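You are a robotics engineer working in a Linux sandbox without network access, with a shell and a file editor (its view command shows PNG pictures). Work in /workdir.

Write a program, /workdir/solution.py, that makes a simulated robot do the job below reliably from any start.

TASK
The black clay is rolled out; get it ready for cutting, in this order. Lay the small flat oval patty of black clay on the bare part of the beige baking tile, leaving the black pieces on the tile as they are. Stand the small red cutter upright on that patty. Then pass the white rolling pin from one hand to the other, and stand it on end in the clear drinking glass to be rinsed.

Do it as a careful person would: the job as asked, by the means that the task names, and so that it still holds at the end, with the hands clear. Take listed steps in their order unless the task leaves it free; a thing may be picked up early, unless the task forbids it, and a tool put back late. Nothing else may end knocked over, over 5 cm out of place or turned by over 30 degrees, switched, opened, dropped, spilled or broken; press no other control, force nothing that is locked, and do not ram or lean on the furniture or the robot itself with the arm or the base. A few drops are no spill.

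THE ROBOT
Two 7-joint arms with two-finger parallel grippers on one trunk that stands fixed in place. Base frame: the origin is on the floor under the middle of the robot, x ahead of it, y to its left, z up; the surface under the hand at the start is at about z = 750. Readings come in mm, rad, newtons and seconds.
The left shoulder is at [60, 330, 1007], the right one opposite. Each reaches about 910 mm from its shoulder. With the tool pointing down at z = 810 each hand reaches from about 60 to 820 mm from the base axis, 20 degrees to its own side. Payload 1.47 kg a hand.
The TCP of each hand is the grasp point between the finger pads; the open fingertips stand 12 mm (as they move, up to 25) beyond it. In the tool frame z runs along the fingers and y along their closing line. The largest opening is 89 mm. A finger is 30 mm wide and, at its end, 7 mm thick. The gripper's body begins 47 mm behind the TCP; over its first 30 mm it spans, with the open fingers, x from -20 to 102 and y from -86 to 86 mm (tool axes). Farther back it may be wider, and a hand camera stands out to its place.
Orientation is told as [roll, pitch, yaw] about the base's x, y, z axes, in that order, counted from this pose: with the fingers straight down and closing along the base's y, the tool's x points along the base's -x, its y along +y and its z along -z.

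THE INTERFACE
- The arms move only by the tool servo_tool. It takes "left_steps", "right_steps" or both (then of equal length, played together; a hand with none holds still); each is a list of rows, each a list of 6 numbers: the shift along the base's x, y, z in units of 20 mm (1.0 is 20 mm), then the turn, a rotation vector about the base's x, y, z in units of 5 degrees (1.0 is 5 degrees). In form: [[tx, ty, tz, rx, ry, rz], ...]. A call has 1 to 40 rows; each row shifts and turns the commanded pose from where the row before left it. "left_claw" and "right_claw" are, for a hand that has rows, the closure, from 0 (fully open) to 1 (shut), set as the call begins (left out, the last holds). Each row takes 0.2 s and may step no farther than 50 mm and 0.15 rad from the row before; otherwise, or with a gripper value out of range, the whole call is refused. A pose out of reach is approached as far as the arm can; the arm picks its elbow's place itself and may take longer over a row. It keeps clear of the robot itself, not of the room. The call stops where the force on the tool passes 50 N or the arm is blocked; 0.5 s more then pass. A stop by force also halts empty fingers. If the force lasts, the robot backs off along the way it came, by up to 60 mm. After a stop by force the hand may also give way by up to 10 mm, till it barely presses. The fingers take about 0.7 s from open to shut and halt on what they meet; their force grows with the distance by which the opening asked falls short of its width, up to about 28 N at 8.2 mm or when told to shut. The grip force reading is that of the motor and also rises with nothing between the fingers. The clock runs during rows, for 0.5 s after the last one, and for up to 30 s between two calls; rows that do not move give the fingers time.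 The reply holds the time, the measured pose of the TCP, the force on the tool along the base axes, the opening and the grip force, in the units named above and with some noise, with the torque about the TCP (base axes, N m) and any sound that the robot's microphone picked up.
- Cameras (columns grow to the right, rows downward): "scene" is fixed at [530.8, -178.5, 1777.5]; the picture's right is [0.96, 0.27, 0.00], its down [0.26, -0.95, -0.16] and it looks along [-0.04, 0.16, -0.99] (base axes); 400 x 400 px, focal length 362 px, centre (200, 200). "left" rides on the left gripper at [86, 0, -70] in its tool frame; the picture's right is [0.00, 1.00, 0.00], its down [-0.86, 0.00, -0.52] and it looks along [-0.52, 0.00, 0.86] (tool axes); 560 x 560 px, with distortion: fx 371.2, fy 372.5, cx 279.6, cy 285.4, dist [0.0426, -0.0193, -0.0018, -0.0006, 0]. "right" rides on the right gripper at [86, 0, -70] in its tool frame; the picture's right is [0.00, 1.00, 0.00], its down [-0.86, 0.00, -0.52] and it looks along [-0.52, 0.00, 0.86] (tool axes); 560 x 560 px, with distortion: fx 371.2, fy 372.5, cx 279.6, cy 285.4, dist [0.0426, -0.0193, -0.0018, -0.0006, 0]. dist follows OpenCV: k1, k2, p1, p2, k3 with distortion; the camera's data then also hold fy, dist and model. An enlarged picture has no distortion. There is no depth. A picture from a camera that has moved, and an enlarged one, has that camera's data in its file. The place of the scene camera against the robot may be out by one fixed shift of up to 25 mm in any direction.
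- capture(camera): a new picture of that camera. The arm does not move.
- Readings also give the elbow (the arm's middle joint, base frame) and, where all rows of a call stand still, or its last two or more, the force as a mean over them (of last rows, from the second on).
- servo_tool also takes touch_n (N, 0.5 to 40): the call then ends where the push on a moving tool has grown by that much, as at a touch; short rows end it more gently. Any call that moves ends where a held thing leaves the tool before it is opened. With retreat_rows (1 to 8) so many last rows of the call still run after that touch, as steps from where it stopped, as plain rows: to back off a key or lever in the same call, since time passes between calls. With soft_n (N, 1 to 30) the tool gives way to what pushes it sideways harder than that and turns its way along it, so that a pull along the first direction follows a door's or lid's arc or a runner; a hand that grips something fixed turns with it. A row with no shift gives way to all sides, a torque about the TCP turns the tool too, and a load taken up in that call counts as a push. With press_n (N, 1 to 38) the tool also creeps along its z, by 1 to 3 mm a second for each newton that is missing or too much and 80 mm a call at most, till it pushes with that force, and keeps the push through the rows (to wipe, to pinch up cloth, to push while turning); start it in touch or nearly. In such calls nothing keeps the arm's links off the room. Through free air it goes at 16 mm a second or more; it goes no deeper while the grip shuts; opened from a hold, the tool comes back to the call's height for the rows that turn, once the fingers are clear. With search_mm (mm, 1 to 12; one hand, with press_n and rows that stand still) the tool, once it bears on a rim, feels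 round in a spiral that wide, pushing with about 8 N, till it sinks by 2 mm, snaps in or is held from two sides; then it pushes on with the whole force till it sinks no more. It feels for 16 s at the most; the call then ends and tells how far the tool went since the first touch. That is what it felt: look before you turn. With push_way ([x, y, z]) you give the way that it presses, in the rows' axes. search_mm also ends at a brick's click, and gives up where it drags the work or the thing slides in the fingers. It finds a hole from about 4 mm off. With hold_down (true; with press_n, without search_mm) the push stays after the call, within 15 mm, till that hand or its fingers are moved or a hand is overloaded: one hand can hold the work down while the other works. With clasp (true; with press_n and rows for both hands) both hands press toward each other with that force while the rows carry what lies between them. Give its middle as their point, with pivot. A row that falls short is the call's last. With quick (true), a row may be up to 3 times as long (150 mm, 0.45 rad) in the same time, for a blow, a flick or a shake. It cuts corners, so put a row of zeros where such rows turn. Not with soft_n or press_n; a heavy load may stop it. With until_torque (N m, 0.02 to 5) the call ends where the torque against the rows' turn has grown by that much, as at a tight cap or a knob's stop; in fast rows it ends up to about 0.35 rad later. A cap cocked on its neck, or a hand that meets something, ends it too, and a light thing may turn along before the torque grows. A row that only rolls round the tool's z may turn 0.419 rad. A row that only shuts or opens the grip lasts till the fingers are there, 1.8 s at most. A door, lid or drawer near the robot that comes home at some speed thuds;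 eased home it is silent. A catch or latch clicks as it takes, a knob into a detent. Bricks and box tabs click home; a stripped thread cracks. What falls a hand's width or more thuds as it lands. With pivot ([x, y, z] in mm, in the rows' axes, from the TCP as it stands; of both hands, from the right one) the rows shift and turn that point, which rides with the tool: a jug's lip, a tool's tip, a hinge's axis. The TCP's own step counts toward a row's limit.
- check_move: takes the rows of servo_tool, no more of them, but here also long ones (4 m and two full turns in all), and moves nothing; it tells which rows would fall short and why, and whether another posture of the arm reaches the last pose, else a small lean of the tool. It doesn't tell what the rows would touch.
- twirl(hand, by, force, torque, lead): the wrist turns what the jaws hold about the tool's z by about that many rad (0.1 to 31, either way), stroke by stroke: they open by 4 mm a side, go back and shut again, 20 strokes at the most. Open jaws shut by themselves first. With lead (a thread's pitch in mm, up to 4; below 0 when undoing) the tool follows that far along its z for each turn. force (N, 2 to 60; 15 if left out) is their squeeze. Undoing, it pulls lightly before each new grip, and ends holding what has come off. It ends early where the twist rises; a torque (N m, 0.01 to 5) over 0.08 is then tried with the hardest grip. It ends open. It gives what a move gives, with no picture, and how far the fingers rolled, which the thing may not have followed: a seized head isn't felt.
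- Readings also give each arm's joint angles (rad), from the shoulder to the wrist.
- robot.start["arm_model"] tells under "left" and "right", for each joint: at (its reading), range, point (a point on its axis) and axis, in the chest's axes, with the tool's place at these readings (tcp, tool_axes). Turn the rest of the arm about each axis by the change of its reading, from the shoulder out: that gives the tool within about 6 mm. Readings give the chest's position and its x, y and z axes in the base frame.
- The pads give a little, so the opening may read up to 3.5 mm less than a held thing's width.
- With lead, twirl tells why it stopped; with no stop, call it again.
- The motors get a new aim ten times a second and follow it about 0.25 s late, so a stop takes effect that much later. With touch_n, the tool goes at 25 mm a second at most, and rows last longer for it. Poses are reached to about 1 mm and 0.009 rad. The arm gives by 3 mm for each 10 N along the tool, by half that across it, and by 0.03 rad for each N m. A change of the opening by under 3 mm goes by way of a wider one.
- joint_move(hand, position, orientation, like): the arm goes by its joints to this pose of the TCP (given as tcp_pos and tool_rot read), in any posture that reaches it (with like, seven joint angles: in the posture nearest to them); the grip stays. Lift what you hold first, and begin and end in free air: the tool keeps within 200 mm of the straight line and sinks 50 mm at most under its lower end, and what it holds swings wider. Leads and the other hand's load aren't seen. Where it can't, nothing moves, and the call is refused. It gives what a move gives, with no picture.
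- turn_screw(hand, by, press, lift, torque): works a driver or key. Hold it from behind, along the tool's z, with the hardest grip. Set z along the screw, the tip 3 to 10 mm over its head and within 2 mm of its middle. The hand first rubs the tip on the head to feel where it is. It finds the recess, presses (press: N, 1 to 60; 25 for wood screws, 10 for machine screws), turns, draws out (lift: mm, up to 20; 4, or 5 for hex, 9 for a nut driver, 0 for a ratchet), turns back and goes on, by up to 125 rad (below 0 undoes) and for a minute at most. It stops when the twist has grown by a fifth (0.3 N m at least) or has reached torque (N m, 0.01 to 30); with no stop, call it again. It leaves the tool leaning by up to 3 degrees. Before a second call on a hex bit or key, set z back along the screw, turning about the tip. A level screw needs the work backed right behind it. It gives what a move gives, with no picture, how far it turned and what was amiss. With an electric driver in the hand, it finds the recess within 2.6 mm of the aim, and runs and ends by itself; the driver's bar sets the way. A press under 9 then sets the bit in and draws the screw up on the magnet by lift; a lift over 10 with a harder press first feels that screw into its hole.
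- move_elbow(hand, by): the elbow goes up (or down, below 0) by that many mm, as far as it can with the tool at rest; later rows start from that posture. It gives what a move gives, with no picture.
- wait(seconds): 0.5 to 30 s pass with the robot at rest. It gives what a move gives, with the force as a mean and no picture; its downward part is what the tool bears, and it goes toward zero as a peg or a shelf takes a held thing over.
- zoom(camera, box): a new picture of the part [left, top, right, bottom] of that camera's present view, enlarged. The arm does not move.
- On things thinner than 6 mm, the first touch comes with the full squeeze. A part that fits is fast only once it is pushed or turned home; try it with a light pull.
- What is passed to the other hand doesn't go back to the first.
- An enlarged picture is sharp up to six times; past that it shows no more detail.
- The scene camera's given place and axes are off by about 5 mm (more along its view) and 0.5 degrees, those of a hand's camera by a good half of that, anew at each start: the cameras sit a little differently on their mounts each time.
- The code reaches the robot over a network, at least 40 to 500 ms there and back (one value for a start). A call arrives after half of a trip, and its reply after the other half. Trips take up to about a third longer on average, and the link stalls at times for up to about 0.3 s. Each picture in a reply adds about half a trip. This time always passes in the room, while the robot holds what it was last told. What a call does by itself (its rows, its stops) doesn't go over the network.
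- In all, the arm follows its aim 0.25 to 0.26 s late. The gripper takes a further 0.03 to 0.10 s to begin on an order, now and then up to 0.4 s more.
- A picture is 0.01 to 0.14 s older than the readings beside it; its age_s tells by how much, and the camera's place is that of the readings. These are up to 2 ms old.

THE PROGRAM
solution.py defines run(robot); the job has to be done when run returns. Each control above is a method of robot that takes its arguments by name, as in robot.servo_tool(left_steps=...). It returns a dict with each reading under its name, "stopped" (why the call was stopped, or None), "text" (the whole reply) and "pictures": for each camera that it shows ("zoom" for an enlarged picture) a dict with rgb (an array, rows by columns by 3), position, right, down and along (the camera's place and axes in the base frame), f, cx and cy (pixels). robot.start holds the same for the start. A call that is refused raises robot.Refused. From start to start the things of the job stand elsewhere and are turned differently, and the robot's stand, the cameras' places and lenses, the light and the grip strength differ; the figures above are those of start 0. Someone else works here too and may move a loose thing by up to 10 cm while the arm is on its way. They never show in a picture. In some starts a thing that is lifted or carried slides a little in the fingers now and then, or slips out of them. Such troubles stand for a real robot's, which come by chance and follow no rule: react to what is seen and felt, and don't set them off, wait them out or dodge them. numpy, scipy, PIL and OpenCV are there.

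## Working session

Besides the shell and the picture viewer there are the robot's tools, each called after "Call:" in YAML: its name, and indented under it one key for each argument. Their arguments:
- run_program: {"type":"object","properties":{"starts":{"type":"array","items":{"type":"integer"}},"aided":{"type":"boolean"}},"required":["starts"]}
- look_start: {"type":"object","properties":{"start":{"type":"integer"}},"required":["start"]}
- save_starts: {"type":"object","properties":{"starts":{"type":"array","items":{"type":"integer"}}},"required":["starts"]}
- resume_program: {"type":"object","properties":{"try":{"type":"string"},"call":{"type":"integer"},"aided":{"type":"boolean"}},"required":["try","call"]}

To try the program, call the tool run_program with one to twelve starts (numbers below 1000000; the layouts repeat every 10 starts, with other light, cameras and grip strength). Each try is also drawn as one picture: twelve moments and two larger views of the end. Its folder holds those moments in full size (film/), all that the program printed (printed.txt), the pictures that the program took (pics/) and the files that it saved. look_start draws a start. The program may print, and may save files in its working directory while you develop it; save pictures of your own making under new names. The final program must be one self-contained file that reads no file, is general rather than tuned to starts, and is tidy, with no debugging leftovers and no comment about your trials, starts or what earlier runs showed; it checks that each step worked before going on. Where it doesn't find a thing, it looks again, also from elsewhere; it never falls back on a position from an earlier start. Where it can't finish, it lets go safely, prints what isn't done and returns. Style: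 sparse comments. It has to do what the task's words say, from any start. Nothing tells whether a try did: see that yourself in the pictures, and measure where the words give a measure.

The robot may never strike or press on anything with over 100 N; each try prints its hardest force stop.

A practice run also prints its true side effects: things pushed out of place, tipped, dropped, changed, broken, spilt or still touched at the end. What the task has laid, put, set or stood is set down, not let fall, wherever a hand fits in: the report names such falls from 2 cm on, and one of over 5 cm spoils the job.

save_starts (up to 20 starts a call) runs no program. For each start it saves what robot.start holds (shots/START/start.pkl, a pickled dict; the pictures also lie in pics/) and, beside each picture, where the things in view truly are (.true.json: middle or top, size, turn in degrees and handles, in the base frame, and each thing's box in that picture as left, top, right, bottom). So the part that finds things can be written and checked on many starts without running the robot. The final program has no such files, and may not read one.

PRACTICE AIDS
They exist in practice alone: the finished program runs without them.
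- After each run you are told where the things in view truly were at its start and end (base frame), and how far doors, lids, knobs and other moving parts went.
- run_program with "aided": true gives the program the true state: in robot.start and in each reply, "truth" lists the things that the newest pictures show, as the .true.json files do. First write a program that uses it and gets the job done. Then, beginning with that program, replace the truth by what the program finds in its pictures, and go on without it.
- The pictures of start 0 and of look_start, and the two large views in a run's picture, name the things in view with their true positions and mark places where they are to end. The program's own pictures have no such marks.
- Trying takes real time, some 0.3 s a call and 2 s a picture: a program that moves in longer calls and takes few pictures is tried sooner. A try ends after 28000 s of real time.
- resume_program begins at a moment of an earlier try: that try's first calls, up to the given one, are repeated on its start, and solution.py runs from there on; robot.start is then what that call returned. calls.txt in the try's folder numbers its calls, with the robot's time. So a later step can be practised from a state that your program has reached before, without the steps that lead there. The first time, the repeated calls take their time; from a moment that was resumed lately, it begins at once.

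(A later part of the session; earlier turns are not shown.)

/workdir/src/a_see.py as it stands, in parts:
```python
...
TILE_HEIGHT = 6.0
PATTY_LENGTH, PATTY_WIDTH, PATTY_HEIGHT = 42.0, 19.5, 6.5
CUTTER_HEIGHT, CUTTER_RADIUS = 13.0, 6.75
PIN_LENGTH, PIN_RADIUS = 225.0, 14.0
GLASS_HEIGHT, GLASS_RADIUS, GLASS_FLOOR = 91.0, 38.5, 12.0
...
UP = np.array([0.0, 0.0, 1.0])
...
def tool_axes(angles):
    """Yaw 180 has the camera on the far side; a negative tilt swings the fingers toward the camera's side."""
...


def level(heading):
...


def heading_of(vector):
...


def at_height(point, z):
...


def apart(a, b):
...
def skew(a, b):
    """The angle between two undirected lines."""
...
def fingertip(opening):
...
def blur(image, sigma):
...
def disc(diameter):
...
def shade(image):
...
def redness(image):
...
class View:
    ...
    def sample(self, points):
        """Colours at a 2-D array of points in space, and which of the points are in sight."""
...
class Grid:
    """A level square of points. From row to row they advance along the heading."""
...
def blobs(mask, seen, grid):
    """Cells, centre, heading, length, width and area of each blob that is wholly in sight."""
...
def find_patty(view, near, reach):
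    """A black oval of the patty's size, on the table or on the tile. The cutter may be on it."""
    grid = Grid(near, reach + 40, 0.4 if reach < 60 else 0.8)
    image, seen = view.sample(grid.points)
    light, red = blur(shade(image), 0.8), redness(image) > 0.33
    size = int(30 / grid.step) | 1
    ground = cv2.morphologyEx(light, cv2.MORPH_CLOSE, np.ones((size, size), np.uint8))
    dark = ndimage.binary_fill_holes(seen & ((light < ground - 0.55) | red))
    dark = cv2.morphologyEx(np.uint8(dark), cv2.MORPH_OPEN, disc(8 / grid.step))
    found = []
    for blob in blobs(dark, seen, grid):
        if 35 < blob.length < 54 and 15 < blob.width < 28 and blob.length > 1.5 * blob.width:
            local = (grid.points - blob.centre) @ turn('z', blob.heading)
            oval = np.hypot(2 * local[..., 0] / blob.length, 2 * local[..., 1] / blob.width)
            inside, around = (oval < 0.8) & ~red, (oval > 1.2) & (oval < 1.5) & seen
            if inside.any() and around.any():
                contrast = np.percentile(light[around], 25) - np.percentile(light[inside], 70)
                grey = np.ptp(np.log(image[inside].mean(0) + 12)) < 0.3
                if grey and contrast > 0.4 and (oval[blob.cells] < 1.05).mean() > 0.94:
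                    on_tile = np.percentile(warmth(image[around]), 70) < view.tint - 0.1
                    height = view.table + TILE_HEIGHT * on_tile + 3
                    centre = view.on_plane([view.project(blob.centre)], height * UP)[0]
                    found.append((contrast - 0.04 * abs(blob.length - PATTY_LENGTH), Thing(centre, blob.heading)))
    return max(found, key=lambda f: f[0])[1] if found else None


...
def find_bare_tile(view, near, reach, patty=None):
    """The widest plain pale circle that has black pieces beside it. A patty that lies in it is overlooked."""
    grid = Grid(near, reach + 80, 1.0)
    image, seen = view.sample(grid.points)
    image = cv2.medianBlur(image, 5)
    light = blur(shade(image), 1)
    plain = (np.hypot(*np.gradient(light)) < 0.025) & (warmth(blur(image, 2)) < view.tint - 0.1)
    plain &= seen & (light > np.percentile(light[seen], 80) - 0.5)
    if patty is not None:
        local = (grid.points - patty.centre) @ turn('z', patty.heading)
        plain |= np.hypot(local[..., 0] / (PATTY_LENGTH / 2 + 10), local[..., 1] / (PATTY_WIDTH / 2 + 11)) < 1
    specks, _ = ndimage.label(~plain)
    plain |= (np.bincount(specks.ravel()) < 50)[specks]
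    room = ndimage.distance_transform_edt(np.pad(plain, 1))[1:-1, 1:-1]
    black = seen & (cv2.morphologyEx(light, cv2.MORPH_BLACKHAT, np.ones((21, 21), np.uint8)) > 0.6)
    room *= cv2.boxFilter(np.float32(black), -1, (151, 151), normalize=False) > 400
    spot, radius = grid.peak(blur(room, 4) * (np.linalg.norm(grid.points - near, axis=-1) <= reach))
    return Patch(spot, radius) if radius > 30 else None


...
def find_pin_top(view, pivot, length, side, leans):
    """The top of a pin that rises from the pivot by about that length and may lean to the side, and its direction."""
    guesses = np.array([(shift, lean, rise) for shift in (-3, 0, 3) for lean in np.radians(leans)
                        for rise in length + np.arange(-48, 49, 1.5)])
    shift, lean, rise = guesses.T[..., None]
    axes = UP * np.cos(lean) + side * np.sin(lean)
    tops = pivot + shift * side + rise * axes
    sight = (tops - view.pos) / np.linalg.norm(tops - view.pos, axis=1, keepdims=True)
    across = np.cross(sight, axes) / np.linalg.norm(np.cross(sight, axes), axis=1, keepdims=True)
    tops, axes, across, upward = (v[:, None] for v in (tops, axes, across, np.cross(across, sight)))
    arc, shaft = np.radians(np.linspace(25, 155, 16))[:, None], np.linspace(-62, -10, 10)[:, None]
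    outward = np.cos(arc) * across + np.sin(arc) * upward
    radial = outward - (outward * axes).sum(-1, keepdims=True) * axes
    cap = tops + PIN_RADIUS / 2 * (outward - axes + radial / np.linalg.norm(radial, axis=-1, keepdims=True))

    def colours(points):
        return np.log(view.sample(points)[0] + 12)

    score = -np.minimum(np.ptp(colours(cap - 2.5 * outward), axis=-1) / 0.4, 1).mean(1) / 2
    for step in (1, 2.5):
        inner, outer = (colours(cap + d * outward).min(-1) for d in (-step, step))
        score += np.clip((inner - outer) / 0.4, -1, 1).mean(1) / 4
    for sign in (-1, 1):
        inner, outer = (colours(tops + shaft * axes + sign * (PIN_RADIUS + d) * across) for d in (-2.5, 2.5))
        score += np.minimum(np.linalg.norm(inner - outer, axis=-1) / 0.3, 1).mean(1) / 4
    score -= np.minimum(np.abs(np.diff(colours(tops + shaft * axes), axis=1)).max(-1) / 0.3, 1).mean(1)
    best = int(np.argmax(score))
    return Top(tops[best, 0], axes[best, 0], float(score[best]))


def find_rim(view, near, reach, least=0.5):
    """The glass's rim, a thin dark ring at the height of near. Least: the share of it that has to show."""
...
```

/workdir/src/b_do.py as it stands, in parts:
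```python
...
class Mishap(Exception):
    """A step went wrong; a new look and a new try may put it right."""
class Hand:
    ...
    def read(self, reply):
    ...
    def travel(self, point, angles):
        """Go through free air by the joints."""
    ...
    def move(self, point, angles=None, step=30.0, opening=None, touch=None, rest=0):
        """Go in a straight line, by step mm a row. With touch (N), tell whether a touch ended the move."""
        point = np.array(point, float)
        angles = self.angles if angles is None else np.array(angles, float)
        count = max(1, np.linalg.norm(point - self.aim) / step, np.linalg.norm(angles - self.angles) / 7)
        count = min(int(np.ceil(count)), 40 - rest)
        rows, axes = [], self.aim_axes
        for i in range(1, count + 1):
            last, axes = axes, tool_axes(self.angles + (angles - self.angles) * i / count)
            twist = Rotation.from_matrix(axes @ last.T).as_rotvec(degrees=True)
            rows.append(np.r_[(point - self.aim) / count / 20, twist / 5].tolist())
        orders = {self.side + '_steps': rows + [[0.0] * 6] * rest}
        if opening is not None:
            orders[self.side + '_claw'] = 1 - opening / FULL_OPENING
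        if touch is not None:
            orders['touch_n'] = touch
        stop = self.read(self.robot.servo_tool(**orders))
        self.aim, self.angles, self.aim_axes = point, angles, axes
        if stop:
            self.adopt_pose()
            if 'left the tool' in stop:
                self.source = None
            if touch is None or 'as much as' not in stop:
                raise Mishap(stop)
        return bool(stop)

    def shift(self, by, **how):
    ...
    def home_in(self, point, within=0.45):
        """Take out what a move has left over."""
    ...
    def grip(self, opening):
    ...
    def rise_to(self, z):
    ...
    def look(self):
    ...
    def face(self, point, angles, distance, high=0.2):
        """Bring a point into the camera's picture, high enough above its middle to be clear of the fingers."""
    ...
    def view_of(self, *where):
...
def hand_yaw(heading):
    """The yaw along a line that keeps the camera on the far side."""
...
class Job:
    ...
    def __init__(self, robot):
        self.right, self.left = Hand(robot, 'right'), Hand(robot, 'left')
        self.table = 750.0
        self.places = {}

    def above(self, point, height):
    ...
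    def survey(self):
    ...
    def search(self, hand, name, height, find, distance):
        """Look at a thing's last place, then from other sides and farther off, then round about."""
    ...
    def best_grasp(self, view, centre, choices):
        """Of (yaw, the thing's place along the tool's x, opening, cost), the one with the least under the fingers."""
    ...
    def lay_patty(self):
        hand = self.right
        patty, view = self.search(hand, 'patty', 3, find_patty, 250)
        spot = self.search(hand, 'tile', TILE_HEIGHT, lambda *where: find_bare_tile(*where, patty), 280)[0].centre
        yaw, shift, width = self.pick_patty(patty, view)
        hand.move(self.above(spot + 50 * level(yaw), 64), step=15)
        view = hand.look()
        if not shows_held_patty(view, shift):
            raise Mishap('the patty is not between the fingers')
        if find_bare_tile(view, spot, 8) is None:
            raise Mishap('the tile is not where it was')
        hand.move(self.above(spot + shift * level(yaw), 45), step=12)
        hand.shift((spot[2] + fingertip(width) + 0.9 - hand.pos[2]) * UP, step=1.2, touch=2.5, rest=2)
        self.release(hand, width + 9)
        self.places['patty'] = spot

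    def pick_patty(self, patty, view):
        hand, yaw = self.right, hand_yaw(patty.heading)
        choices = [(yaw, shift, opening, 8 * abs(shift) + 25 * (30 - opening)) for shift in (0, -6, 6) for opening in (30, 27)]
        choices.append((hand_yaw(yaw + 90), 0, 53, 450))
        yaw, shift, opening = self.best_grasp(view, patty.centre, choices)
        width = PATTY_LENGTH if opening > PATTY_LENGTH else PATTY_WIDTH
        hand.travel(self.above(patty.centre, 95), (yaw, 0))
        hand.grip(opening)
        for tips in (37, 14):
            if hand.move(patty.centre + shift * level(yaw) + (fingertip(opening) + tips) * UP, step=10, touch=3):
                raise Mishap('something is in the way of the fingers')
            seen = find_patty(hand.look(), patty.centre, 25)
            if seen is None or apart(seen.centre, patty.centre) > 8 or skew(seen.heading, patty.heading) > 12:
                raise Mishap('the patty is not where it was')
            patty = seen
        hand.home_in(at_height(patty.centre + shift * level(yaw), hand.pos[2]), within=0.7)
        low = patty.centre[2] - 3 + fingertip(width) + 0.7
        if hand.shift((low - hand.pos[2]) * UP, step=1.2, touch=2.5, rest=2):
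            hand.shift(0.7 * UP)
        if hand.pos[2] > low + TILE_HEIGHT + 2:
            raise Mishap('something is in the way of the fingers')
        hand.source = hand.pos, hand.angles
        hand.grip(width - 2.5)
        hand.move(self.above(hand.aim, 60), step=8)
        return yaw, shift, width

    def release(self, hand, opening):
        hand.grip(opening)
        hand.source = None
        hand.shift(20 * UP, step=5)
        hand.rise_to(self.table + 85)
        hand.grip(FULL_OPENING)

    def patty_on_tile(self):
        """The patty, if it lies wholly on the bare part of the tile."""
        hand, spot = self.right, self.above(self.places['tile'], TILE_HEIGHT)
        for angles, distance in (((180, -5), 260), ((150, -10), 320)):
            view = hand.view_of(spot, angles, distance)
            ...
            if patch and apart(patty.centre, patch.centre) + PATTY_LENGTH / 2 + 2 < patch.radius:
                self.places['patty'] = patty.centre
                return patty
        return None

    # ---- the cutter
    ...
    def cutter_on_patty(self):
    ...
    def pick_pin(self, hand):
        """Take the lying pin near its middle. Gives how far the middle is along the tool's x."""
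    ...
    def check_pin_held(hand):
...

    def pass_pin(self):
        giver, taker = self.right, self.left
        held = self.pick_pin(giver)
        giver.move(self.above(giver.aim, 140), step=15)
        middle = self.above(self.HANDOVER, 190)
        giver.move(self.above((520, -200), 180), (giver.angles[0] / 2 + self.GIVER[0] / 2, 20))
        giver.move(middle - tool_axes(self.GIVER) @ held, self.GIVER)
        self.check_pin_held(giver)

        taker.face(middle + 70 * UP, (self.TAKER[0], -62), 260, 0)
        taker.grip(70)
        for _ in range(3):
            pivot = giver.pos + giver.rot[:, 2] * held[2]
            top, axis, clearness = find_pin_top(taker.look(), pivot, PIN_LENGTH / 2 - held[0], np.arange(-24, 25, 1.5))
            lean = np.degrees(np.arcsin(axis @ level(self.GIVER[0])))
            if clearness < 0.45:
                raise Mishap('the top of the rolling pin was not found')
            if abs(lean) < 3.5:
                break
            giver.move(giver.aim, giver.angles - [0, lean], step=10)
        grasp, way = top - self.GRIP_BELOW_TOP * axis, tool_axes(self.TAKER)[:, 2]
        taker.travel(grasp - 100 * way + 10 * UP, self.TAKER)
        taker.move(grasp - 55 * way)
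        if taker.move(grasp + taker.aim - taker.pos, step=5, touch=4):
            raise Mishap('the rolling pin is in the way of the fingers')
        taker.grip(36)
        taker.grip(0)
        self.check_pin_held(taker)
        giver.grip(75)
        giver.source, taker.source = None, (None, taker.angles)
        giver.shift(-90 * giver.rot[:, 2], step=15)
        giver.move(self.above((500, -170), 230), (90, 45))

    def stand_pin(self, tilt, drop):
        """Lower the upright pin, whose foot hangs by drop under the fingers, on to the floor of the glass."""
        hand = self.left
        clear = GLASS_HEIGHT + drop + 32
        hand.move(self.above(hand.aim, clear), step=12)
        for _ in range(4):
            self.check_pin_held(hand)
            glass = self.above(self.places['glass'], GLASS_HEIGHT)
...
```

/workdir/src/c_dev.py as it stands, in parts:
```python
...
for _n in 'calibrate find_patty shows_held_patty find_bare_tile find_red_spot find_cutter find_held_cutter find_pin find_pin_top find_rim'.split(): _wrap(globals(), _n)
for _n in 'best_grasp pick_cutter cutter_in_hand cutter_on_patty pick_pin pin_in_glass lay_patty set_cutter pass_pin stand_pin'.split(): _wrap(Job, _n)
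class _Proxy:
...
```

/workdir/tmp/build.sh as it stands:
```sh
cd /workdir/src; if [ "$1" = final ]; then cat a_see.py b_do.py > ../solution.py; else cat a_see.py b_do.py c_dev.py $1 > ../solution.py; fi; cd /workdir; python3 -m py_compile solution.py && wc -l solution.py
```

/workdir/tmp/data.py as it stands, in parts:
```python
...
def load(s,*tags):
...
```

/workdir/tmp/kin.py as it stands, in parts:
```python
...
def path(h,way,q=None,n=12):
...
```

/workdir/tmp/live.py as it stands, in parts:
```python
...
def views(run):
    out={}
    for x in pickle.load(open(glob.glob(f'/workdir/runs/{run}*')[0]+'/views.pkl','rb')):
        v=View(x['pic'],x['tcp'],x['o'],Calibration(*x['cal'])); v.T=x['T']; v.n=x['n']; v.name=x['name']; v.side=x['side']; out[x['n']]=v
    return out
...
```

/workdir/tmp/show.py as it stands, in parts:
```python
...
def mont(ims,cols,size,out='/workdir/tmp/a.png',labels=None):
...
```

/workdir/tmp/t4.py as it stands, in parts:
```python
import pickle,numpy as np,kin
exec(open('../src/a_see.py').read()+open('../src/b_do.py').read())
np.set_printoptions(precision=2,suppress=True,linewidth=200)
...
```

View /workdir/tmp/a.png

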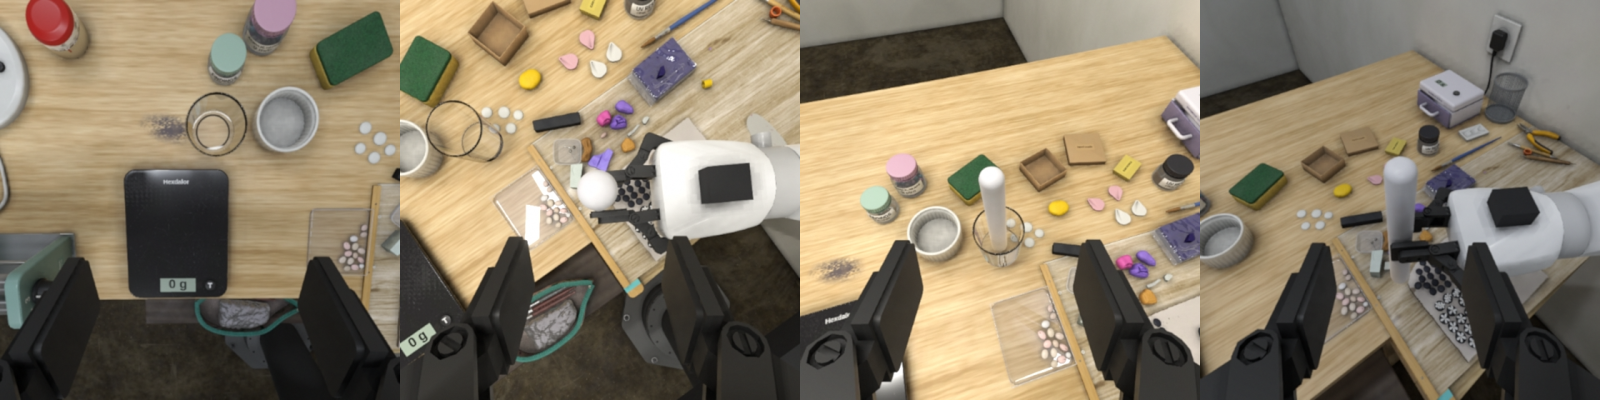

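```bash
cd /workdir; python3 - <<'E'
def rep(s,old,new):
    assert s.count(old)==1,(s.count(old),old)
    return s.replace(old,new)
a=open('src/a_see.py').read()
a=rep(a,"    best = int(np.argmax(score))\n    return Top","    best = int(np.argmax(score - 0.004 * np.abs(shift[:, 0])))\n    return Top")
open('src/a_see.py','w').write(a)
b=open('src/b_do.py').read()
i=b.index("    def pass_pin(self):")
b=b[:i]+'''    def pass_pin(self):
        giver, taker = self.right, self.left
        held = self.pick_pin(giver)
        giver.move(self.above(giver.aim, 140), step=15)
        middle = self.above(self.HANDOVER, 190)
        giver.move(self.above((520, -200), 180), (giver.angles[0] / 2 + self.GIVER[0] / 2, 20))
        giver.move(middle - tool_axes(self.GIVER) @ held, self.GIVER)
        self.check_pin_held(giver)

        taker.face(middle + 60 * UP, (self.TAKER[0], -68), 250, 0)
        taker.grip(70)
        side = level(self.GIVER[0])
        for _ in range(3):
            pivot = giver.pos + giver.rot[:, 2] * held[2]
            top = find_pin_top(taker.look(), pivot, PIN_LENGTH / 2 - held[0], side, np.arange(-30, 31, 1.5))
            if top.clearness < 0.4:
                raise Mishap('the top of the rolling pin was not found')
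            lean = np.degrees(np.arcsin(top.axis @ side))
            if abs(lean) < 3.5:
                break
            giver.move(giver.aim, giver.angles + [0, lean], step=10)
        else:
            raise Mishap('the rolling pin does not stay upright')
        grasp, way = top.centre - self.GRIP_BELOW_TOP * top.axis, tool_axes(self.TAKER)[:, 2]
        taker.move(grasp - 100 * way, self.TAKER)
        taker.move(grasp - 55 * way)
        if taker.move(grasp + taker.aim - taker.pos, step=5, touch=4):
            raise Mishap('the rolling pin is in the way of the fingers')
        taker.grip(36)
        taker.grip(0)
        self.check_pin_held(taker)
        giver.grip(75)
        giver.source, self.passed = None, True
        self.hanging = self.TAKER[1], PIN_LENGTH - self.GRIP_BELOW_TOP
        giver.shift(-90 * giver.rot[:, 2], step=15)
        giver.move(self.above((500, -170), 230), (90, 45))

    def stand_pin(self, tilt, drop):
        """Lower the upright pin, whose foot hangs by drop under the fingers, on to the floor of the glass."""
        hand = self.left
        clear, floor = GLASS_HEIGHT + drop + 32, self.table + GLASS_FLOOR + drop
        glass = self.above(self.places['glass'], GLASS_HEIGHT)
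        bearing = hand.bearing(glass)
        hand.move(self.above(hand.aim, clear), step=12)
        hand.move(self.above(glass - 75 * level(bearing), clear), (180 + bearing, tilt), step=20)
        self.check_pin_held(hand)
        rim = find_rim(hand.look(), glass, 130) or self.search(hand, 'glass', GLASS_HEIGHT, find_rim, clear + 30)[0]
        self.places['glass'] = rim.centre
        if apart(rim.centre, glass) > 40:
            raise Mishap('the glass is not where it was')
        hand.move(self.above(rim.centre, clear - 14), (180 + bearing, tilt), step=15, rest=2)
        again = find_rim(hand.look(), rim.centre, 12, least=0.25)
        if again is None or apart(again.centre, rim.centre) > 6:
            raise Mishap('the glass is not under the rolling pin')
        hand.shift(at_height(rim.centre - hand.pos, 0))
        touched = hand.move(at_height(hand.aim, floor + 22), step=5, touch=2.5)
        touched = touched or hand.move(at_height(hand.aim, floor - 22), step=1.5, touch=2)
        if not touched or hand.pos[2] > floor + 35:
            raise Mishap('the rolling pin does not meet the floor of the glass')
        hand.grip(34)
        hand.grip(70)
        self.hanging = None
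        hand.shift(-90 * hand.rot[:, 2], step=10)

    def rinse_pin(self):
        if not self.passed:
            self.pass_pin()
        elif self.hanging is None:
            raise Mishap('the rolling pin was lost')
        self.stand_pin(*self.hanging)

    def pin_in_glass(self):
        hand = self.left
        glass = self.above(self.places['glass'], GLASS_HEIGHT)
        for off in (0, -25):
            view = hand.view_of(glass + 60 * UP, (180 + hand.bearing(glass) + off, -56), 330, 0)
            rim = find_rim(view, glass, 40, least=0.35)
            side = level(heading_of(glass - view.pos) + 90)
            top = rim and find_pin_top(view, self.above(rim.centre, GLASS_FLOOR), PIN_LENGTH, side, np.arange(-26, 27))
            if top and top.clearness > 0.52:
                return True
        return False

    # ---- the whole

    def put_back(self, hand):
        """Set down what the hand still holds, open it and lift it clear."""
        if hand.source is not None:
            point, angles = hand.source
            hand.rise_to(self.table + 60)
            hand.move(at_height(point, hand.aim[2]), angles, step=20)
            hand.move(at_height(point, min(hand.aim[2], point[2] + 50)), step=15)
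            hand.move(point, step=2, touch=3)
            hand.grip(hand.opening + 10)
        hand.source = None
        hand.rise_to(self.table + 85)

    def recover(self):
        left = self.left
        if self.hanging and not 22 < left.opening < 32:
            self.hanging = None
        if not self.hanging and apart(left.pos, self.LEFT_REST) > 20:
            left.grip(max(left.opening, 46))
            left.shift(-80 * left.rot[:, 2], step=10)
            left.travel(self.LEFT_REST, (180, 0))
        self.put_back(self.right)

    def next_step(self):
        """The number of the first step that is not yet done."""
        if self.hanging:
            return 2
        if not self.patty_on_tile():
            return 0
        if not self.cutter_on_patty():
            return 1
        return 3 if self.passed and self.pin_in_glass() else 2

    def work(self):
        steps = [(self.lay_patty, 'lay the patty on the tile'), (self.stand_cutter, 'stand the cutter on the patty'),
                 (self.rinse_pin, 'pass the rolling pin over and stand it in the glass')]
        step, tries = 0, [0, 0, 0]
        while step < 3 and tries[step] < 6:
            tries[step] += 1
            try:
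                if 'glass' not in self.places:
                    self.survey()
                steps[step][0]()
                step = self.next_step()
            except (Mishap, self.robot.Refused) as trouble:
                print('Trying again:', trouble)
                self.guarded(self.recover)
        print('Not done: ' + '; '.join(words for _, words in steps[step:]) if step < 3 else 'Done.')
        self.guarded(self.left.travel, self.LEFT_REST, (180, 0))
        self.guarded(self.right.travel, self.RIGHT_REST, (180, 0))

    def guarded(self, action, *arguments):
        try:
            action(*arguments)
        except (Mishap, self.robot.Refused) as trouble:
            print('Stopped:', trouble)


def run(robot):
    Job(robot).work()
'''
b=rep(b,"        self.right, self.left = Hand(robot, 'right'), Hand(robot, 'left')\n","        self.robot, self.right, self.left = robot, Hand(robot, 'right'), Hand(robot, 'left')\n")
b=rep(b,"        self.places = {}\n","        self.places, self.patty, self.passed = {}, None, False\n        self.hanging = None  # the left hand's tilt and height over the pin's foot, while it holds the pin\n")
b=rep(b,'''        """The patty, if it lies wholly on the bare part of the tile."""
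''','')
b=rep(b,'''                self.places['patty'] = patty.centre
                return patty
        return None
''','''                self.places['patty'], self.patty = patty.centre, patty
                return True
        return False
''')
b=rep(b,"        self.places['patty'] = spot\n","        self.places['patty'] = self.places['tile'] = spot\n")
open('src/b_do.py','w').write(b)
c=open('src/c_dev.py').read()
c=rep(c,"best_grasp pick_cutter","next_step best_grasp pick_cutter")
open('src/c_dev.py','w').write(c)
E
sh tmp/build.sh; python3 - <<'E'
import sys; sys.path.insert(0,'/workdir/src')
from a_see import *
np.set_printoptions(precision=2,suppress=True)
for t in (90,80): print(t,'top dir',-tool_axes((60,t))[:,0], -tool_axes((60,t))[:,0]@level(60), 'z',tool_axes((60,t))[:,2])
E
```

```text
1067 solution.py
90 top dir [0. 0. 1.] 1.239037099348071e-16 z [ 0.5   0.87 -0.  ]
80 top dir [0.09 0.15 0.98] 0.17364817766693033 z [ 0.49  0.85 -0.17]
```

Call:
run_program:
  starts: [20,21,22]
  aided: true

```text
start 20: the program ran to its end; ended at 231 s after 168 calls; force stops 0; side effects: none; picture: runs/015_start20/film.png
truly, at the start (base frame, mm): black clay patty middle [396.0, -257.0, 753.0]; baking tile top [437.0, -145.0, 756.0], turned -90.0 degrees; red dot cutter middle [524.0, -243.0, 756.0], turned -90.0 degrees; rolling pin middle [480.0, -320.0, 764.0], turned -90.0 degrees; rinse glass middle [690.0, 120.0, 797.0], turned -179.0 degrees; oval steel scraper middle [395.0, -301.0, 752.0], turned 8.0 degrees; daisy charm middle [371.0, -129.0, 758.0], turned -90.0 degrees; yellow dot cutter middle [531.0, -266.0, 756.0], turned -105.0 degrees; two-flower charm middle [382.0, -114.0, 758.0], turned -150.0 degrees;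 daisy charm middle [364.0, -112.0, 758.0], turned -90.0 degrees; two-flower charm middle [390.0, -98.0, 758.0], turned -60.0 degrees; baking tile middle [414.0, -111.0, 753.0], turned -90.0 degrees; daisy charm middle [372.0, -95.0, 758.0], turned -90.0 degrees; daisy charm middle [355.0, -94.0, 758.0], turned -90.0 degrees; daisy charm middle [384.0, -80.0, 758.0], turned -90.0 degrees; daisy charm middle [367.0, -78.0, 758.0], turned -90.0 degrees
truly, at the end (base frame, mm): black clay patty middle [438.0, -149.0, 759.0]; baking tile top [437.0, -145.0, 756.0], turned -90.0 degrees; red dot cutter middle [438.0, -149.0, 769.0], turned 11.0 degrees; rolling pin middle [689.0, 126.0, 876.0], turned -101.0 degrees; rinse glass middle [690.0, 120.0, 797.0], turned -179.0 degrees; dark purple clay offcut middle [586.0, -203.0, 775.0]; yellow dot cutter middle [531.0, -266.0, 756.0], turned -105.0 degrees; wrapped purple clay block middle [592.0, -211.0, 760.0], turned -86.0 degrees; oval steel scraper middle [395.0, -301.0, 752.0], turned 8.0 degrees; white clay offcut middle [540.0, -141.0, 754.0]; daisy charm middle [371.0, -129.0, 758.0], turned -90.0 degrees; baking tile middle [414.0, -111.0, 753.0], turned -90.0 degrees; two-flower charm middle [382.0, -114.0, 758.0], turned -150.0 degrees; plain black clay disc middle [470.0, -84.0, 758.0]; plain black clay disc middle [484.0, -84.0, 758.0]; white clay strip middle [537.0, -113.0, 752.0]
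truly, parts that move: clay scale tare button slides from 0 (shut) to 2 (open) mm: -0 at the start, -0 to -0 on the way, -0 at the end
Done.

start 21: the program ran to its end; ended at 269 s after 184 calls; force stops 0; side effects: none; picture: runs/015_start21/film.png
truly, at the start (base frame, mm): black clay patty middle [496.0, -257.0, 753.0]; baking tile top [537.0, -145.0, 756.0], turned -90.0 degrees; red dot cutter middle [624.0, -243.0, 756.0], turned -90.0 degrees; rolling pin middle [581.0, -344.0, 764.0], turned 1.0 degrees; rinse glass middle [770.0, 130.0, 796.0], turned -90.0 degrees; oval steel scraper middle [495.0, -301.0, 752.0], turned 8.0 degrees; daisy charm middle [456.0, -25.0, 758.0], turned -90.0 degrees; daisy charm middle [441.0, -37.0, 758.0], turned -90.0 degrees; daisy charm middle [474.0, -26.0, 758.0], turned -90.0 degrees; daisy charm middle [457.0, -44.0, 758.0], turned -90.0 degrees; daisy charm middle [442.0, -55.0, 758.0], turned -90.0 degrees; daisy charm middle [491.0, -23.0, 758.0], turned -90.0 degrees; daisy charm middle [475.0, -44.0, 758.0], turned -90.0 degrees; ball stylus middle [620.0, -453.0, 755.0], turned 41.0 degrees; daisy charm middle [458.0, -61.0, 758.0], turned -90.0 degrees; daisy charm middle [492.0, -40.0, 758.0], turned -90.0 degrees
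truly, at the end (base frame, mm): black clay patty middle [540.0, -150.0, 759.0]; baking tile top [537.0, -145.0, 756.0], turned -90.0 degrees; red dot cutter middle [541.0, -151.0, 769.0], turned 10.0 degrees; rolling pin middle [772.0, 130.0, 874.0], turned -32.0 degrees; rinse glass middle [770.0, 130.0, 796.0], turned -90.0 degrees; oval steel scraper middle [495.0, -301.0, 752.0], turned 8.0 degrees; daisy charm middle [471.0, -129.0, 758.0], turned -90.0 degrees; two-flower charm middle [482.0, -114.0, 758.0], turned -150.0 degrees; daisy charm middle [464.0, -112.0, 758.0], turned -90.0 degrees; two-flower charm middle [490.0, -98.0, 758.0], turned -60.0 degrees; daisy charm middle [472.0, -95.0, 758.0], turned -90.0 degrees; daisy charm middle [455.0, -94.0, 758.0], turned -90.0 degrees; baking tile middle [514.0, -111.0, 753.0], turned -90.0 degrees; daisy charm middle [484.0, -80.0, 758.0], turned -90.0 degrees; daisy charm middle [467.0, -78.0, 758.0], turned -90.0 degrees; two-flower charm middle [501.0, -81.0, 758.0], turned -100.0 degrees
truly, parts that move: clay scale tare button slides from 0 (shut) to 2 (open) mm: -0 at the start, -0 to -0 on the way, -0 at the end; pliers handle turns from 0 (shut) to 14 (open) degrees: -0 at the start, -0 to -0 on the way, -0 at the end
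Trying again: the patty is not where it was
Done.

start 22: the program ran to its end; ended at 299 s after 202 calls; force stops 0; side effects: none; picture: runs/015_start22/film.png
truly, at the start (base frame, mm): black clay patty middle [396.0, -257.0, 753.0]; baking tile top [437.0, -145.0, 756.0], turned -90.0 degrees; red dot cutter middle [524.0, -243.0, 756.0], turned -90.0 degrees; rolling pin middle [480.0, -320.0, 764.0], turned -90.0 degrees; rinse glass middle [707.0, 321.0, 796.0], turned 5.0 degrees; daisy charm middle [391.0, -23.0, 758.0], turned -90.0 degrees; daisy charm middle [374.0, -26.0, 758.0], turned -90.0 degrees; daisy charm middle [356.0, -26.0, 758.0], turned -90.0 degrees; two-flower charm middle [409.0, -29.0, 758.0], turned -160.0 degrees; daisy charm middle [392.0, -40.0, 758.0], turned -90.0 degrees; daisy charm middle [375.0, -44.0, 758.0], turned -90.0 degrees; plain black clay disc middle [456.0, -21.0, 758.0]; plain black clay disc middle [433.0, -35.0, 758.0]; daisy charm middle [341.0, -37.0, 758.0], turned -90.0 degrees; pink clay bead middle [479.0, 78.0, 753.0], turned -105.0 degrees; daisy charm middle [357.0, -44.0, 758.0], turned -90.0 degrees
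truly, at the end (base frame, mm): black clay patty middle [440.0, -150.0, 759.0]; baking tile top [437.0, -145.0, 756.0], turned -90.0 degrees; red dot cutter middle [441.0, -150.0, 769.0], turned 12.0 degrees; rolling pin middle [708.0, 320.0, 874.0], turned -35.0 degrees; rinse glass middle [707.0, 321.0, 796.0], turned 5.0 degrees; dark purple clay offcut middle [586.0, -203.0, 775.0]; yellow dot cutter middle [531.0, -266.0, 756.0], turned -105.0 degrees; wrapped purple clay block middle [592.0, -211.0, 760.0], turned -86.0 degrees; oval steel scraper middle [395.0, -301.0, 752.0], turned 8.0 degrees; white clay offcut middle [540.0, -142.0, 754.0]; daisy charm middle [371.0, -129.0, 758.0], turned -90.0 degrees; baking tile middle [414.0, -111.0, 753.0], turned -90.0 degrees; two-flower charm middle [382.0, -114.0, 758.0], turned -150.0 degrees; plain black clay disc middle [470.0, -84.0, 758.0]; plain black clay disc middle [484.0, -84.0, 758.0]; white clay strip middle [537.0, -113.0, 752.0]
truly, parts that move: clay scale tare button slides from 0 (shut) to 2 (open) mm: -0 at the start, -0 to -0 on the way, -0 at the end
Trying again: the patty is not where it was
Trying again: the patty is not where it was
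Done.
```

```bash
cd /workdir; for s in 21 22; do echo == $s; grep -B9 '  ! ' runs/015_start$s/log.txt | cut -c1-150; done; tail -42 runs/015_start20/log.txt | cut -c1-170
```

```text
== 21
  * best_grasp (190.05, 0, 30)
37 joint r [ 496.2 -257.1  845.4] o88.6 e-318 
38 servo r [ 496.  -257.9  845.2] o29.7 e-318 
39 servo r [ 495.9 -257.6  815.9] o29.7 e-327 
41 capture right
  * find_patty [ 496.5 -257.6  753.4]/-170
42 servo r [ 496.4 -256.8  791.8] o29.7 e-320 
44 capture right
  * find_patty None
  ! lay_patty Mishap('the patty is not where it was')
== 22
  * best_grasp (190.33, 0, 30)
37 joint r [ 396.2 -257.8  844.9] o89.1 e-319 
38 servo r [ 396.4 -257.8  845. ] o29.6 e-318 
39 servo r [ 395.3 -256.9  814.4] o29.6 e-319 
41 capture right
  * find_patty [ 395.6 -257.5  752.8]/-170
42 servo r [ 395.3 -256.3  791.3] o29.6 e-320 
44 capture right
  * find_patty None
  ! lay_patty Mishap('the patty is not where it was')
--
  * best_grasp (190.22, 0, 30)
52 joint r [ 396.3 -257.5  845.1] o29.6 e-317 
53 servo r [ 396.  -256.5  845. ] o29.6 e-317 
54 servo r [ 395.5 -256.8  814.7] o29.6 e-316 
56 capture right
  * find_patty [ 395.8 -257.7  752.8]/-170
57 servo r [ 396.6 -257.2  792.1] o29.6 e-316 
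59 capture right
  * find_patty None
  ! lay_patty Mishap('the patty is not where it was')
134 servo l [ 568.9   14.8 1025.6] o69.9 e288 
135 servo l [ 569.    14.9 1025.7] o36.0 e288 
136 servo l [ 568.9   14.8 1025.8] o27.6 e288 
137 servo r [557.4  -1.6 940.1] o75.5 e-299 
138 servo r [513.8 -80.3 940.3] o75.5 e-319  pin[567  16 939] t90
139 servo r [ 500.1 -170.4  979.9] o75.5 e-329 
  * pass_pin None
140 servo l [ 569.2   13.8 1071.3] o27.6 e300  pin[567  15 985] t90
141 servo l [ 619.9  144.3 1071.2] o27.6 e320  pin[618 145 985] t90
142 wait right pin[618 144 985] t90
143 capture left
  * find_rim [690.4 121.4 841.1]/38
144 servo l [ 691.1  121.8 1057.7] o27.6 e244  pin[689 122 971] t90
146 capture left
  * find_rim [690.4 120.4 841.1]/38
147 servo l [ 691.   122.  1057.7] o27.6 e248 
148 servo l [690.3 121.8 982.8] o27.6 e237  pin[688 122 896] t90
149 servo l [690.3 120.7 963.1] o27.6 e231 stopped in row 16 (left hand): the force on the tool changed by as much as was asked; the  pin[688 121 876] t90
150 servo l [690.4 120.8 963.1] o33.4 e231  pin[688 123 876] t89
151 servo l [690.4 120.8 963.1] o69.6 e231  pin[689 126 876] t87
152 servo l [ 642.3  137.5 1038.1] o69.6 e288 
  * stand_pin None
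153 joint r [ 426.6 -148.4  935.4] o75.5 e-306 
155 capture right
  * find_patty [ 437.6 -149.2  759.1]/-169
  * find_bare_tile [ 439.1 -149.6  756.1]/53
157 capture right
  * find_red_spot [ 437.2 -148.7  771.6] a247
158 joint r [ 440.4 -145.8  859.6] o75.5 e-308 
160 zoom right
161 joint r [ 440.8 -151.9  860.2] o75.5 e-307 
163 zoom right
  * find_cutter C[ 438.5 -148.8  769.1] t2 e172 m0.17
  * cutter_on_patty True
164 joint l [ 567.2  161.6 1089.9] o69.6 e313 
166 capture left
  * find_rim [690.4 121.4 841.1]/38
  * find_pin_top ([692.9 128.7 982.5], [0. 0. 1.], 0.65)
  * pin_in_glass True
  * next_step 3
167 joint l [ 480.1  249.9 1100.3] o69.6 e316 
168 joint r [ 469.7 -230.3 1050.6] o75.5 e-322 
```

View /workdir/runs/015_start20/film.png

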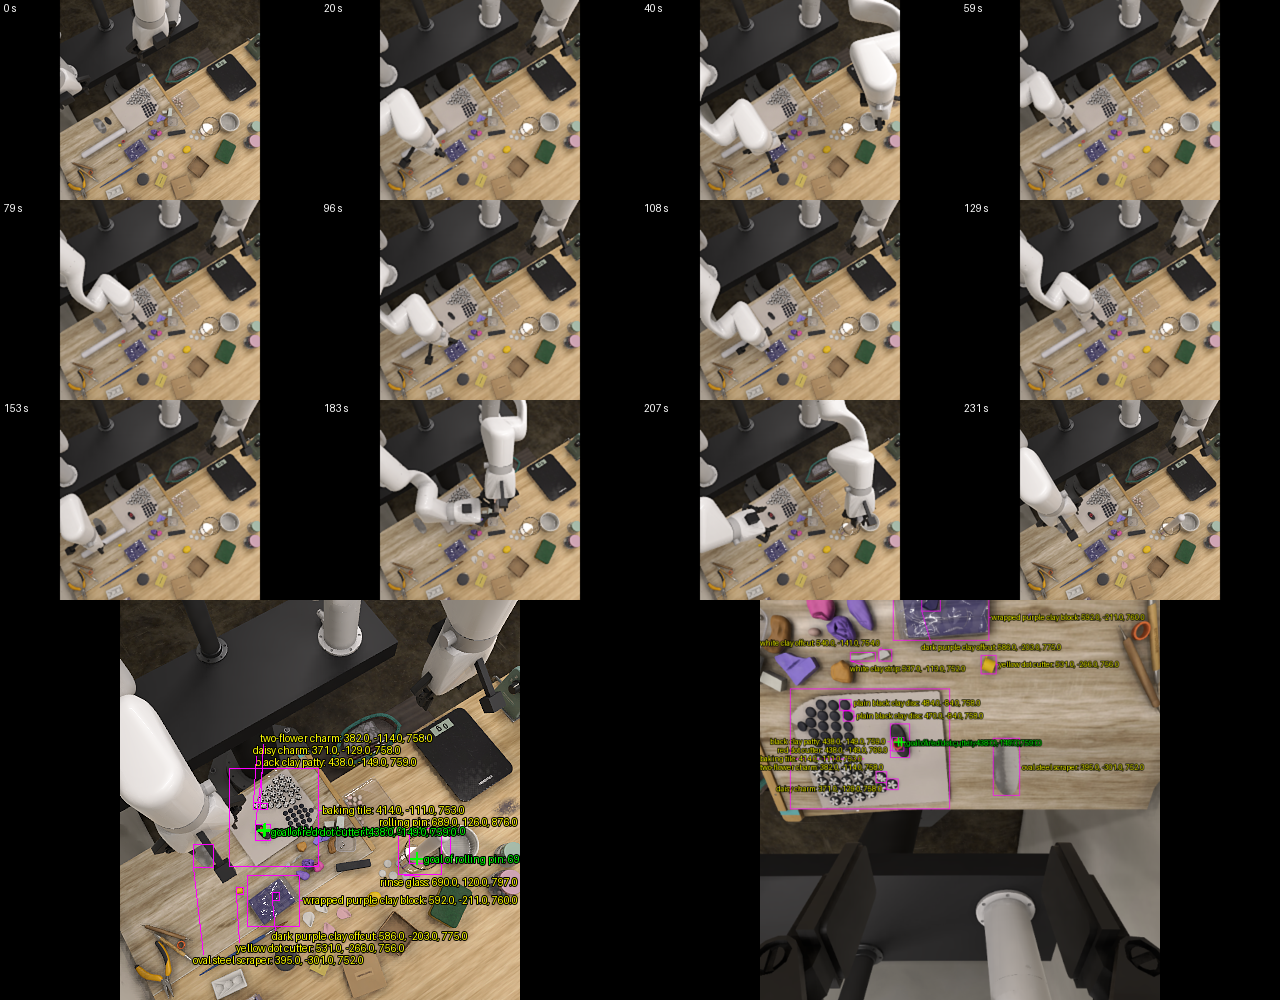

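```bash
cd /workdir/tmp; cat > t6.py <<'E'
from live import *
ims=[]
for run,n in (('015_start21',44),('015_start22',44),('015_start22',59),('015_start20',44)):
    v=views(run)[n]; near=np.array(v.T['black clay patty']['centre'],float)
    grid = Grid(near, 65, 0.4)
    image, seen = v.sample(grid.points)
    light, red = blur(shade(image), 0.8), redness(image) > 0.33
    size = int(30 / grid.step) | 1
    ground = cv2.morphologyEx(light, cv2.MORPH_CLOSE, np.ones((size, size), np.uint8))
    dark = ndimage.binary_fill_holes(seen & ((light < ground - 0.55) | red))
    dark = cv2.morphologyEx(np.uint8(dark), cv2.MORPH_OPEN, disc(8 / grid.step))
    im=image.copy(); im[~seen]*=[0.5,0.5,1.5]; im[~seen]+=[0,0,60]; im[(dark>0)&~ndimage.binary_erosion(dark,iterations=1)]=[255,0,0]; ims.append(im)
    print([(b.centre,round(b.length),round(b.width)) for b in blobs(dark,seen,grid)], find_patty(v,near,25))
mont(ims,4,400)
E
python3 t6.py
```

```text
[] None
[] None
[] None
[(array([ 395.8, -257.4,  753. ]), 49, 24)] Thing(centre=array([ 395.9, -257.4,  753.1]), heading=-170.54503646606327)
```

View /workdir/tmp/a.png

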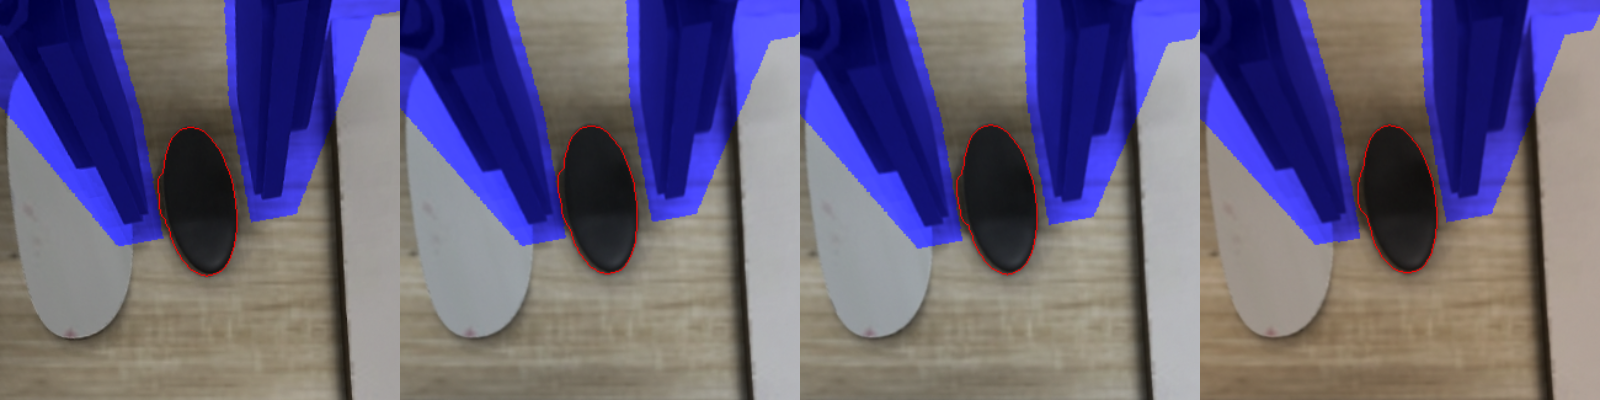

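```bash
cd /workdir/tmp; cat > t6.py <<'E'
from live import *
ims=[]
for run in ('015_start20','015_start21','015_start22'):
    V=views(run); ks=list(V)
    print(run,[V[k].T['black clay patty'] for k in (ks[0],ks[-2])])
    for k in ks:
        v=V[k]
        if v.side=='right' and v.name!='zoom':
            near=np.array(v.T['black clay patty']['centre'],float)
            if near[2]<762 and 810<v.tcp[2]<820 and np.linalg.norm(near[:2]-v.tcp[:2])<40: last=v.sample(Grid(near,30,0.2,10).points)[0]; ims.append(last)
print(len(ims)); mont(ims[:10],5,300)
E
python3 t6.py
```

```text
015_start20 [{'name': 'black clay patty', 'centre': [396.0, -257.0, 753.0], 'corners': [[417.0, -259.0, 753.0], [414.0, -247.0, 753.0], [376.0, -254.0, 754.0], [377.0, -266.0, 753.0]], 'top_z': 756.0}, {'name': 'black clay patty', 'centre': [438.0, -149.0, 759.0], 'corners': [[459.0, -151.0, 759.0], [460.0, -141.0, 759.0], [418.0, -146.0, 760.0], [419.0, -159.0, 759.0]], 'top_z': 763.0}]
015_start21 [{'name': 'black clay patty', 'centre': [496.0, -257.0, 753.0], 'corners': [[517.0, -259.0, 753.0], [514.0, -247.0, 753.0], [476.0, -254.0, 754.0], [477.0, -266.0, 753.0]], 'top_z': 756.0}, {'name': 'black clay patty', 'centre': [540.0, -150.0, 759.0], 'corners': [[561.0, -152.0, 759.0], [561.0, -143.0, 759.0], [520.0, -147.0, 760.0], [521.0, -160.0, 759.0]], 'top_z': 763.0}]
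015_start22 [{'name': 'black clay patty', 'centre': [396.0, -257.0, 753.0], 'corners': [[416.0, -259.0, 753.0], [414.0, -248.0, 753.0], [376.0, -254.0, 754.0], [377.0, -267.0, 753.0]], 'top_z': 756.0}, {'name': 'black clay patty', 'centre': [440.0, -150.0, 759.0], 'corners': [[462.0, -152.0, 759.0], [462.0, -143.0, 759.0], [420.0, -147.0, 760.0], [421.0, -160.0, 759.0]], 'top_z': 763.0}]
9
```

View /workdir/tmp/a.png

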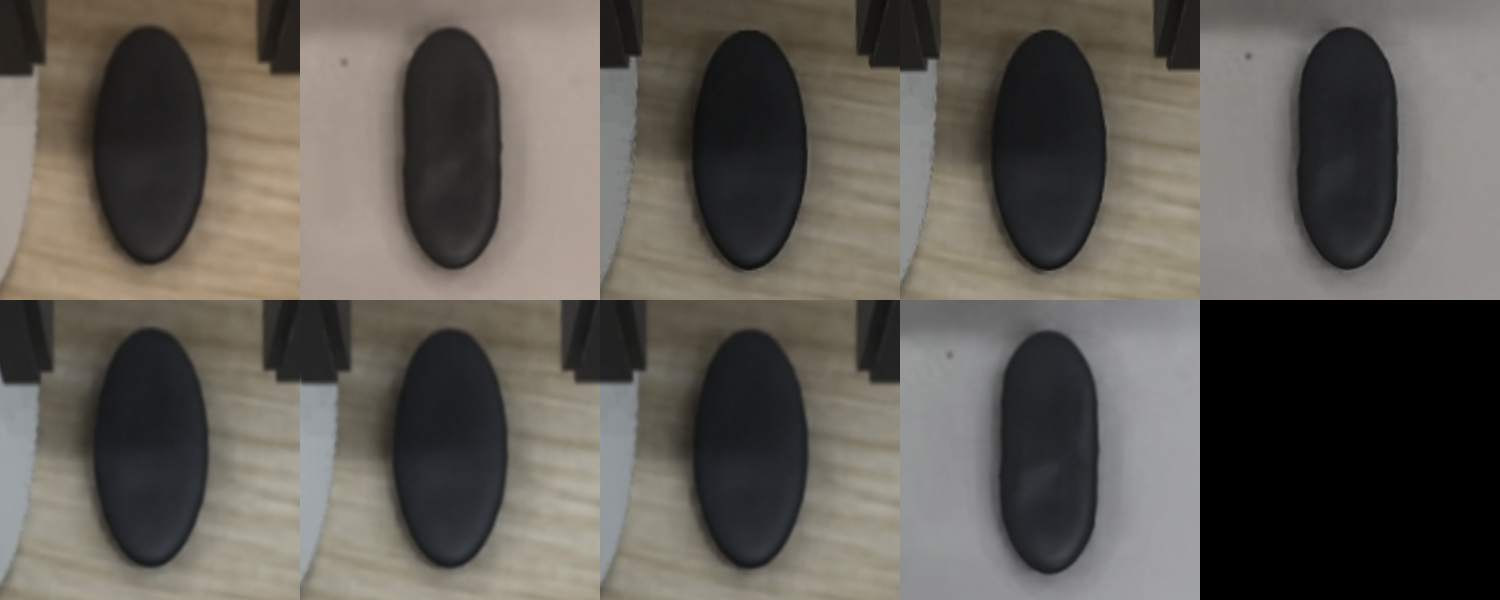

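```bash
cd /workdir; python3 - <<'E'
def rep(s,old,new):
    assert s.count(old)==1,(s.count(old),old)
    return s.replace(old,new)
a=open('src/a_see.py').read()
a=rep(a,"42.0, 19.5, 6.5","46.0, 22.0, 6.5")
a=rep(a,"35 < blob.length < 54 and 15 < blob.width < 28","37 < blob.length < 56 and 16 < blob.width < 29")
a=rep(a,"(PATTY_LENGTH / 2 + 10), local[..., 1] / (PATTY_WIDTH / 2 + 11)","(PATTY_LENGTH / 2 + 9), local[..., 1] / (PATTY_WIDTH / 2 + 10)")
open('src/a_see.py','w').write(a)
b=open('src/b_do.py').read()
i=b.index("        choices = [(yaw, shift, opening, 8 * abs(shift) + 25 * (30"); j=b.index("    def release(self")
b=b[:i]+'''        choices = [(yaw, shift, opening, 8 * abs(shift) + 25 * (31 - opening)) for shift in (0, -6, 6) for opening in (31, 28)]
        choices.append((hand_yaw(yaw + 90), 0, 55, 450))
        yaw, shift, opening = self.best_grasp(view, patty.centre, choices)
        width = PATTY_LENGTH if opening > PATTY_LENGTH else PATTY_WIDTH
        hand.travel(self.above(patty.centre, 95), (yaw, 0))
        hand.grip(opening)
        if hand.move(patty.centre + shift * level(yaw) + (fingertip(opening) + 26) * UP, step=10, touch=3):
            raise Mishap('something is in the way of the fingers')
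        seen = find_patty(hand.look(), patty.centre, 25)
        if seen is None or apart(seen.centre, patty.centre) > 8 or skew(seen.heading, patty.heading) > 12:
            raise Mishap('the patty is not where it was')
        low = seen.centre[2] - 3 + fingertip(width) + 0.7
        hand.home_in(at_height(seen.centre + shift * level(yaw), low + 14), within=0.8)
        if hand.shift((low - hand.pos[2]) * UP, step=1.2, touch=2.5, rest=2):
            hand.shift(0.7 * UP)
        if hand.pos[2] > low + 4.5:
            raise Mishap('something is in the way of the fingers')
        hand.source = hand.pos, hand.angles
        hand.grip(width - self.squeeze)
        self.squeeze = min(self.squeeze + 1.2, 6)  # each grip leaves the soft clay a little narrower
        hand.move(self.above(hand.aim, 60), step=8)
        return yaw, shift, width

'''+b[j:]
b=rep(b,"        self.places, self.patty, self.passed = {}, None, False\n","        self.places, self.patty, self.squeeze, self.passed = {}, None, 2.2, False\n")
b=rep(b,"self.release(hand, width + 9)","self.release(hand, width + 8)")
open('src/b_do.py','w').write(b)
E
sh tmp/build.sh
cat > tmp/summ.py <<'E'
import sys,glob,re
from live import *
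for d in sorted(glob.glob(f'/workdir/runs/{sys.argv[1]}_*'),key=lambda d:int(d.split('start')[1])):
    log=open(d+'/log.txt').read().split('\n')
    V=views(d.split('/')[-1]+'/..//'+d.split('/')[-1]) if 0 else None
    X=pickle.load(open(d+'/views.pkl','rb')); T=X[-1]['T']; cal=X[0]['cal']
    out=d.split('/')[-1]+' z%.1f'%cal[1]
    if T:
        p,c,r=(T.get(k,{}) for k in ('black clay patty','red dot cutter','rolling pin'))
        out+=' cut-pat %s tilt %s pin t%s z%s'%(np.subtract(c['centre'],p['centre']),c['tilt'],r['tilt'],r['centre'][2])
    g=lambda name:[l.split(name)[1].strip() for l in log if l.startswith('  * '+name)]
    out+=' | last cutter '+' '.join(g('find_cutter ')[-1].split()[-3:]) if g('find_cutter ') else ''
    out+=' | tops '+' '.join(x.split()[-1].strip(')') for x in g('find_pin_top'))
    ev=[l for l in log if re.match(r'\d+ (servo|joint) r',l)]
    out+=' | elbow %d'%min(int(re.search(r' e(-?\d+)',l).group(1)) for l in ev)
    print(out)
    for i,l in enumerate(log):
        if l.startswith('  !') or 'REFUSED' in l or 'left the' in l or 'blocked' in l: print('     ',i,l[:170])
E
```

```text
1066 solution.py
```

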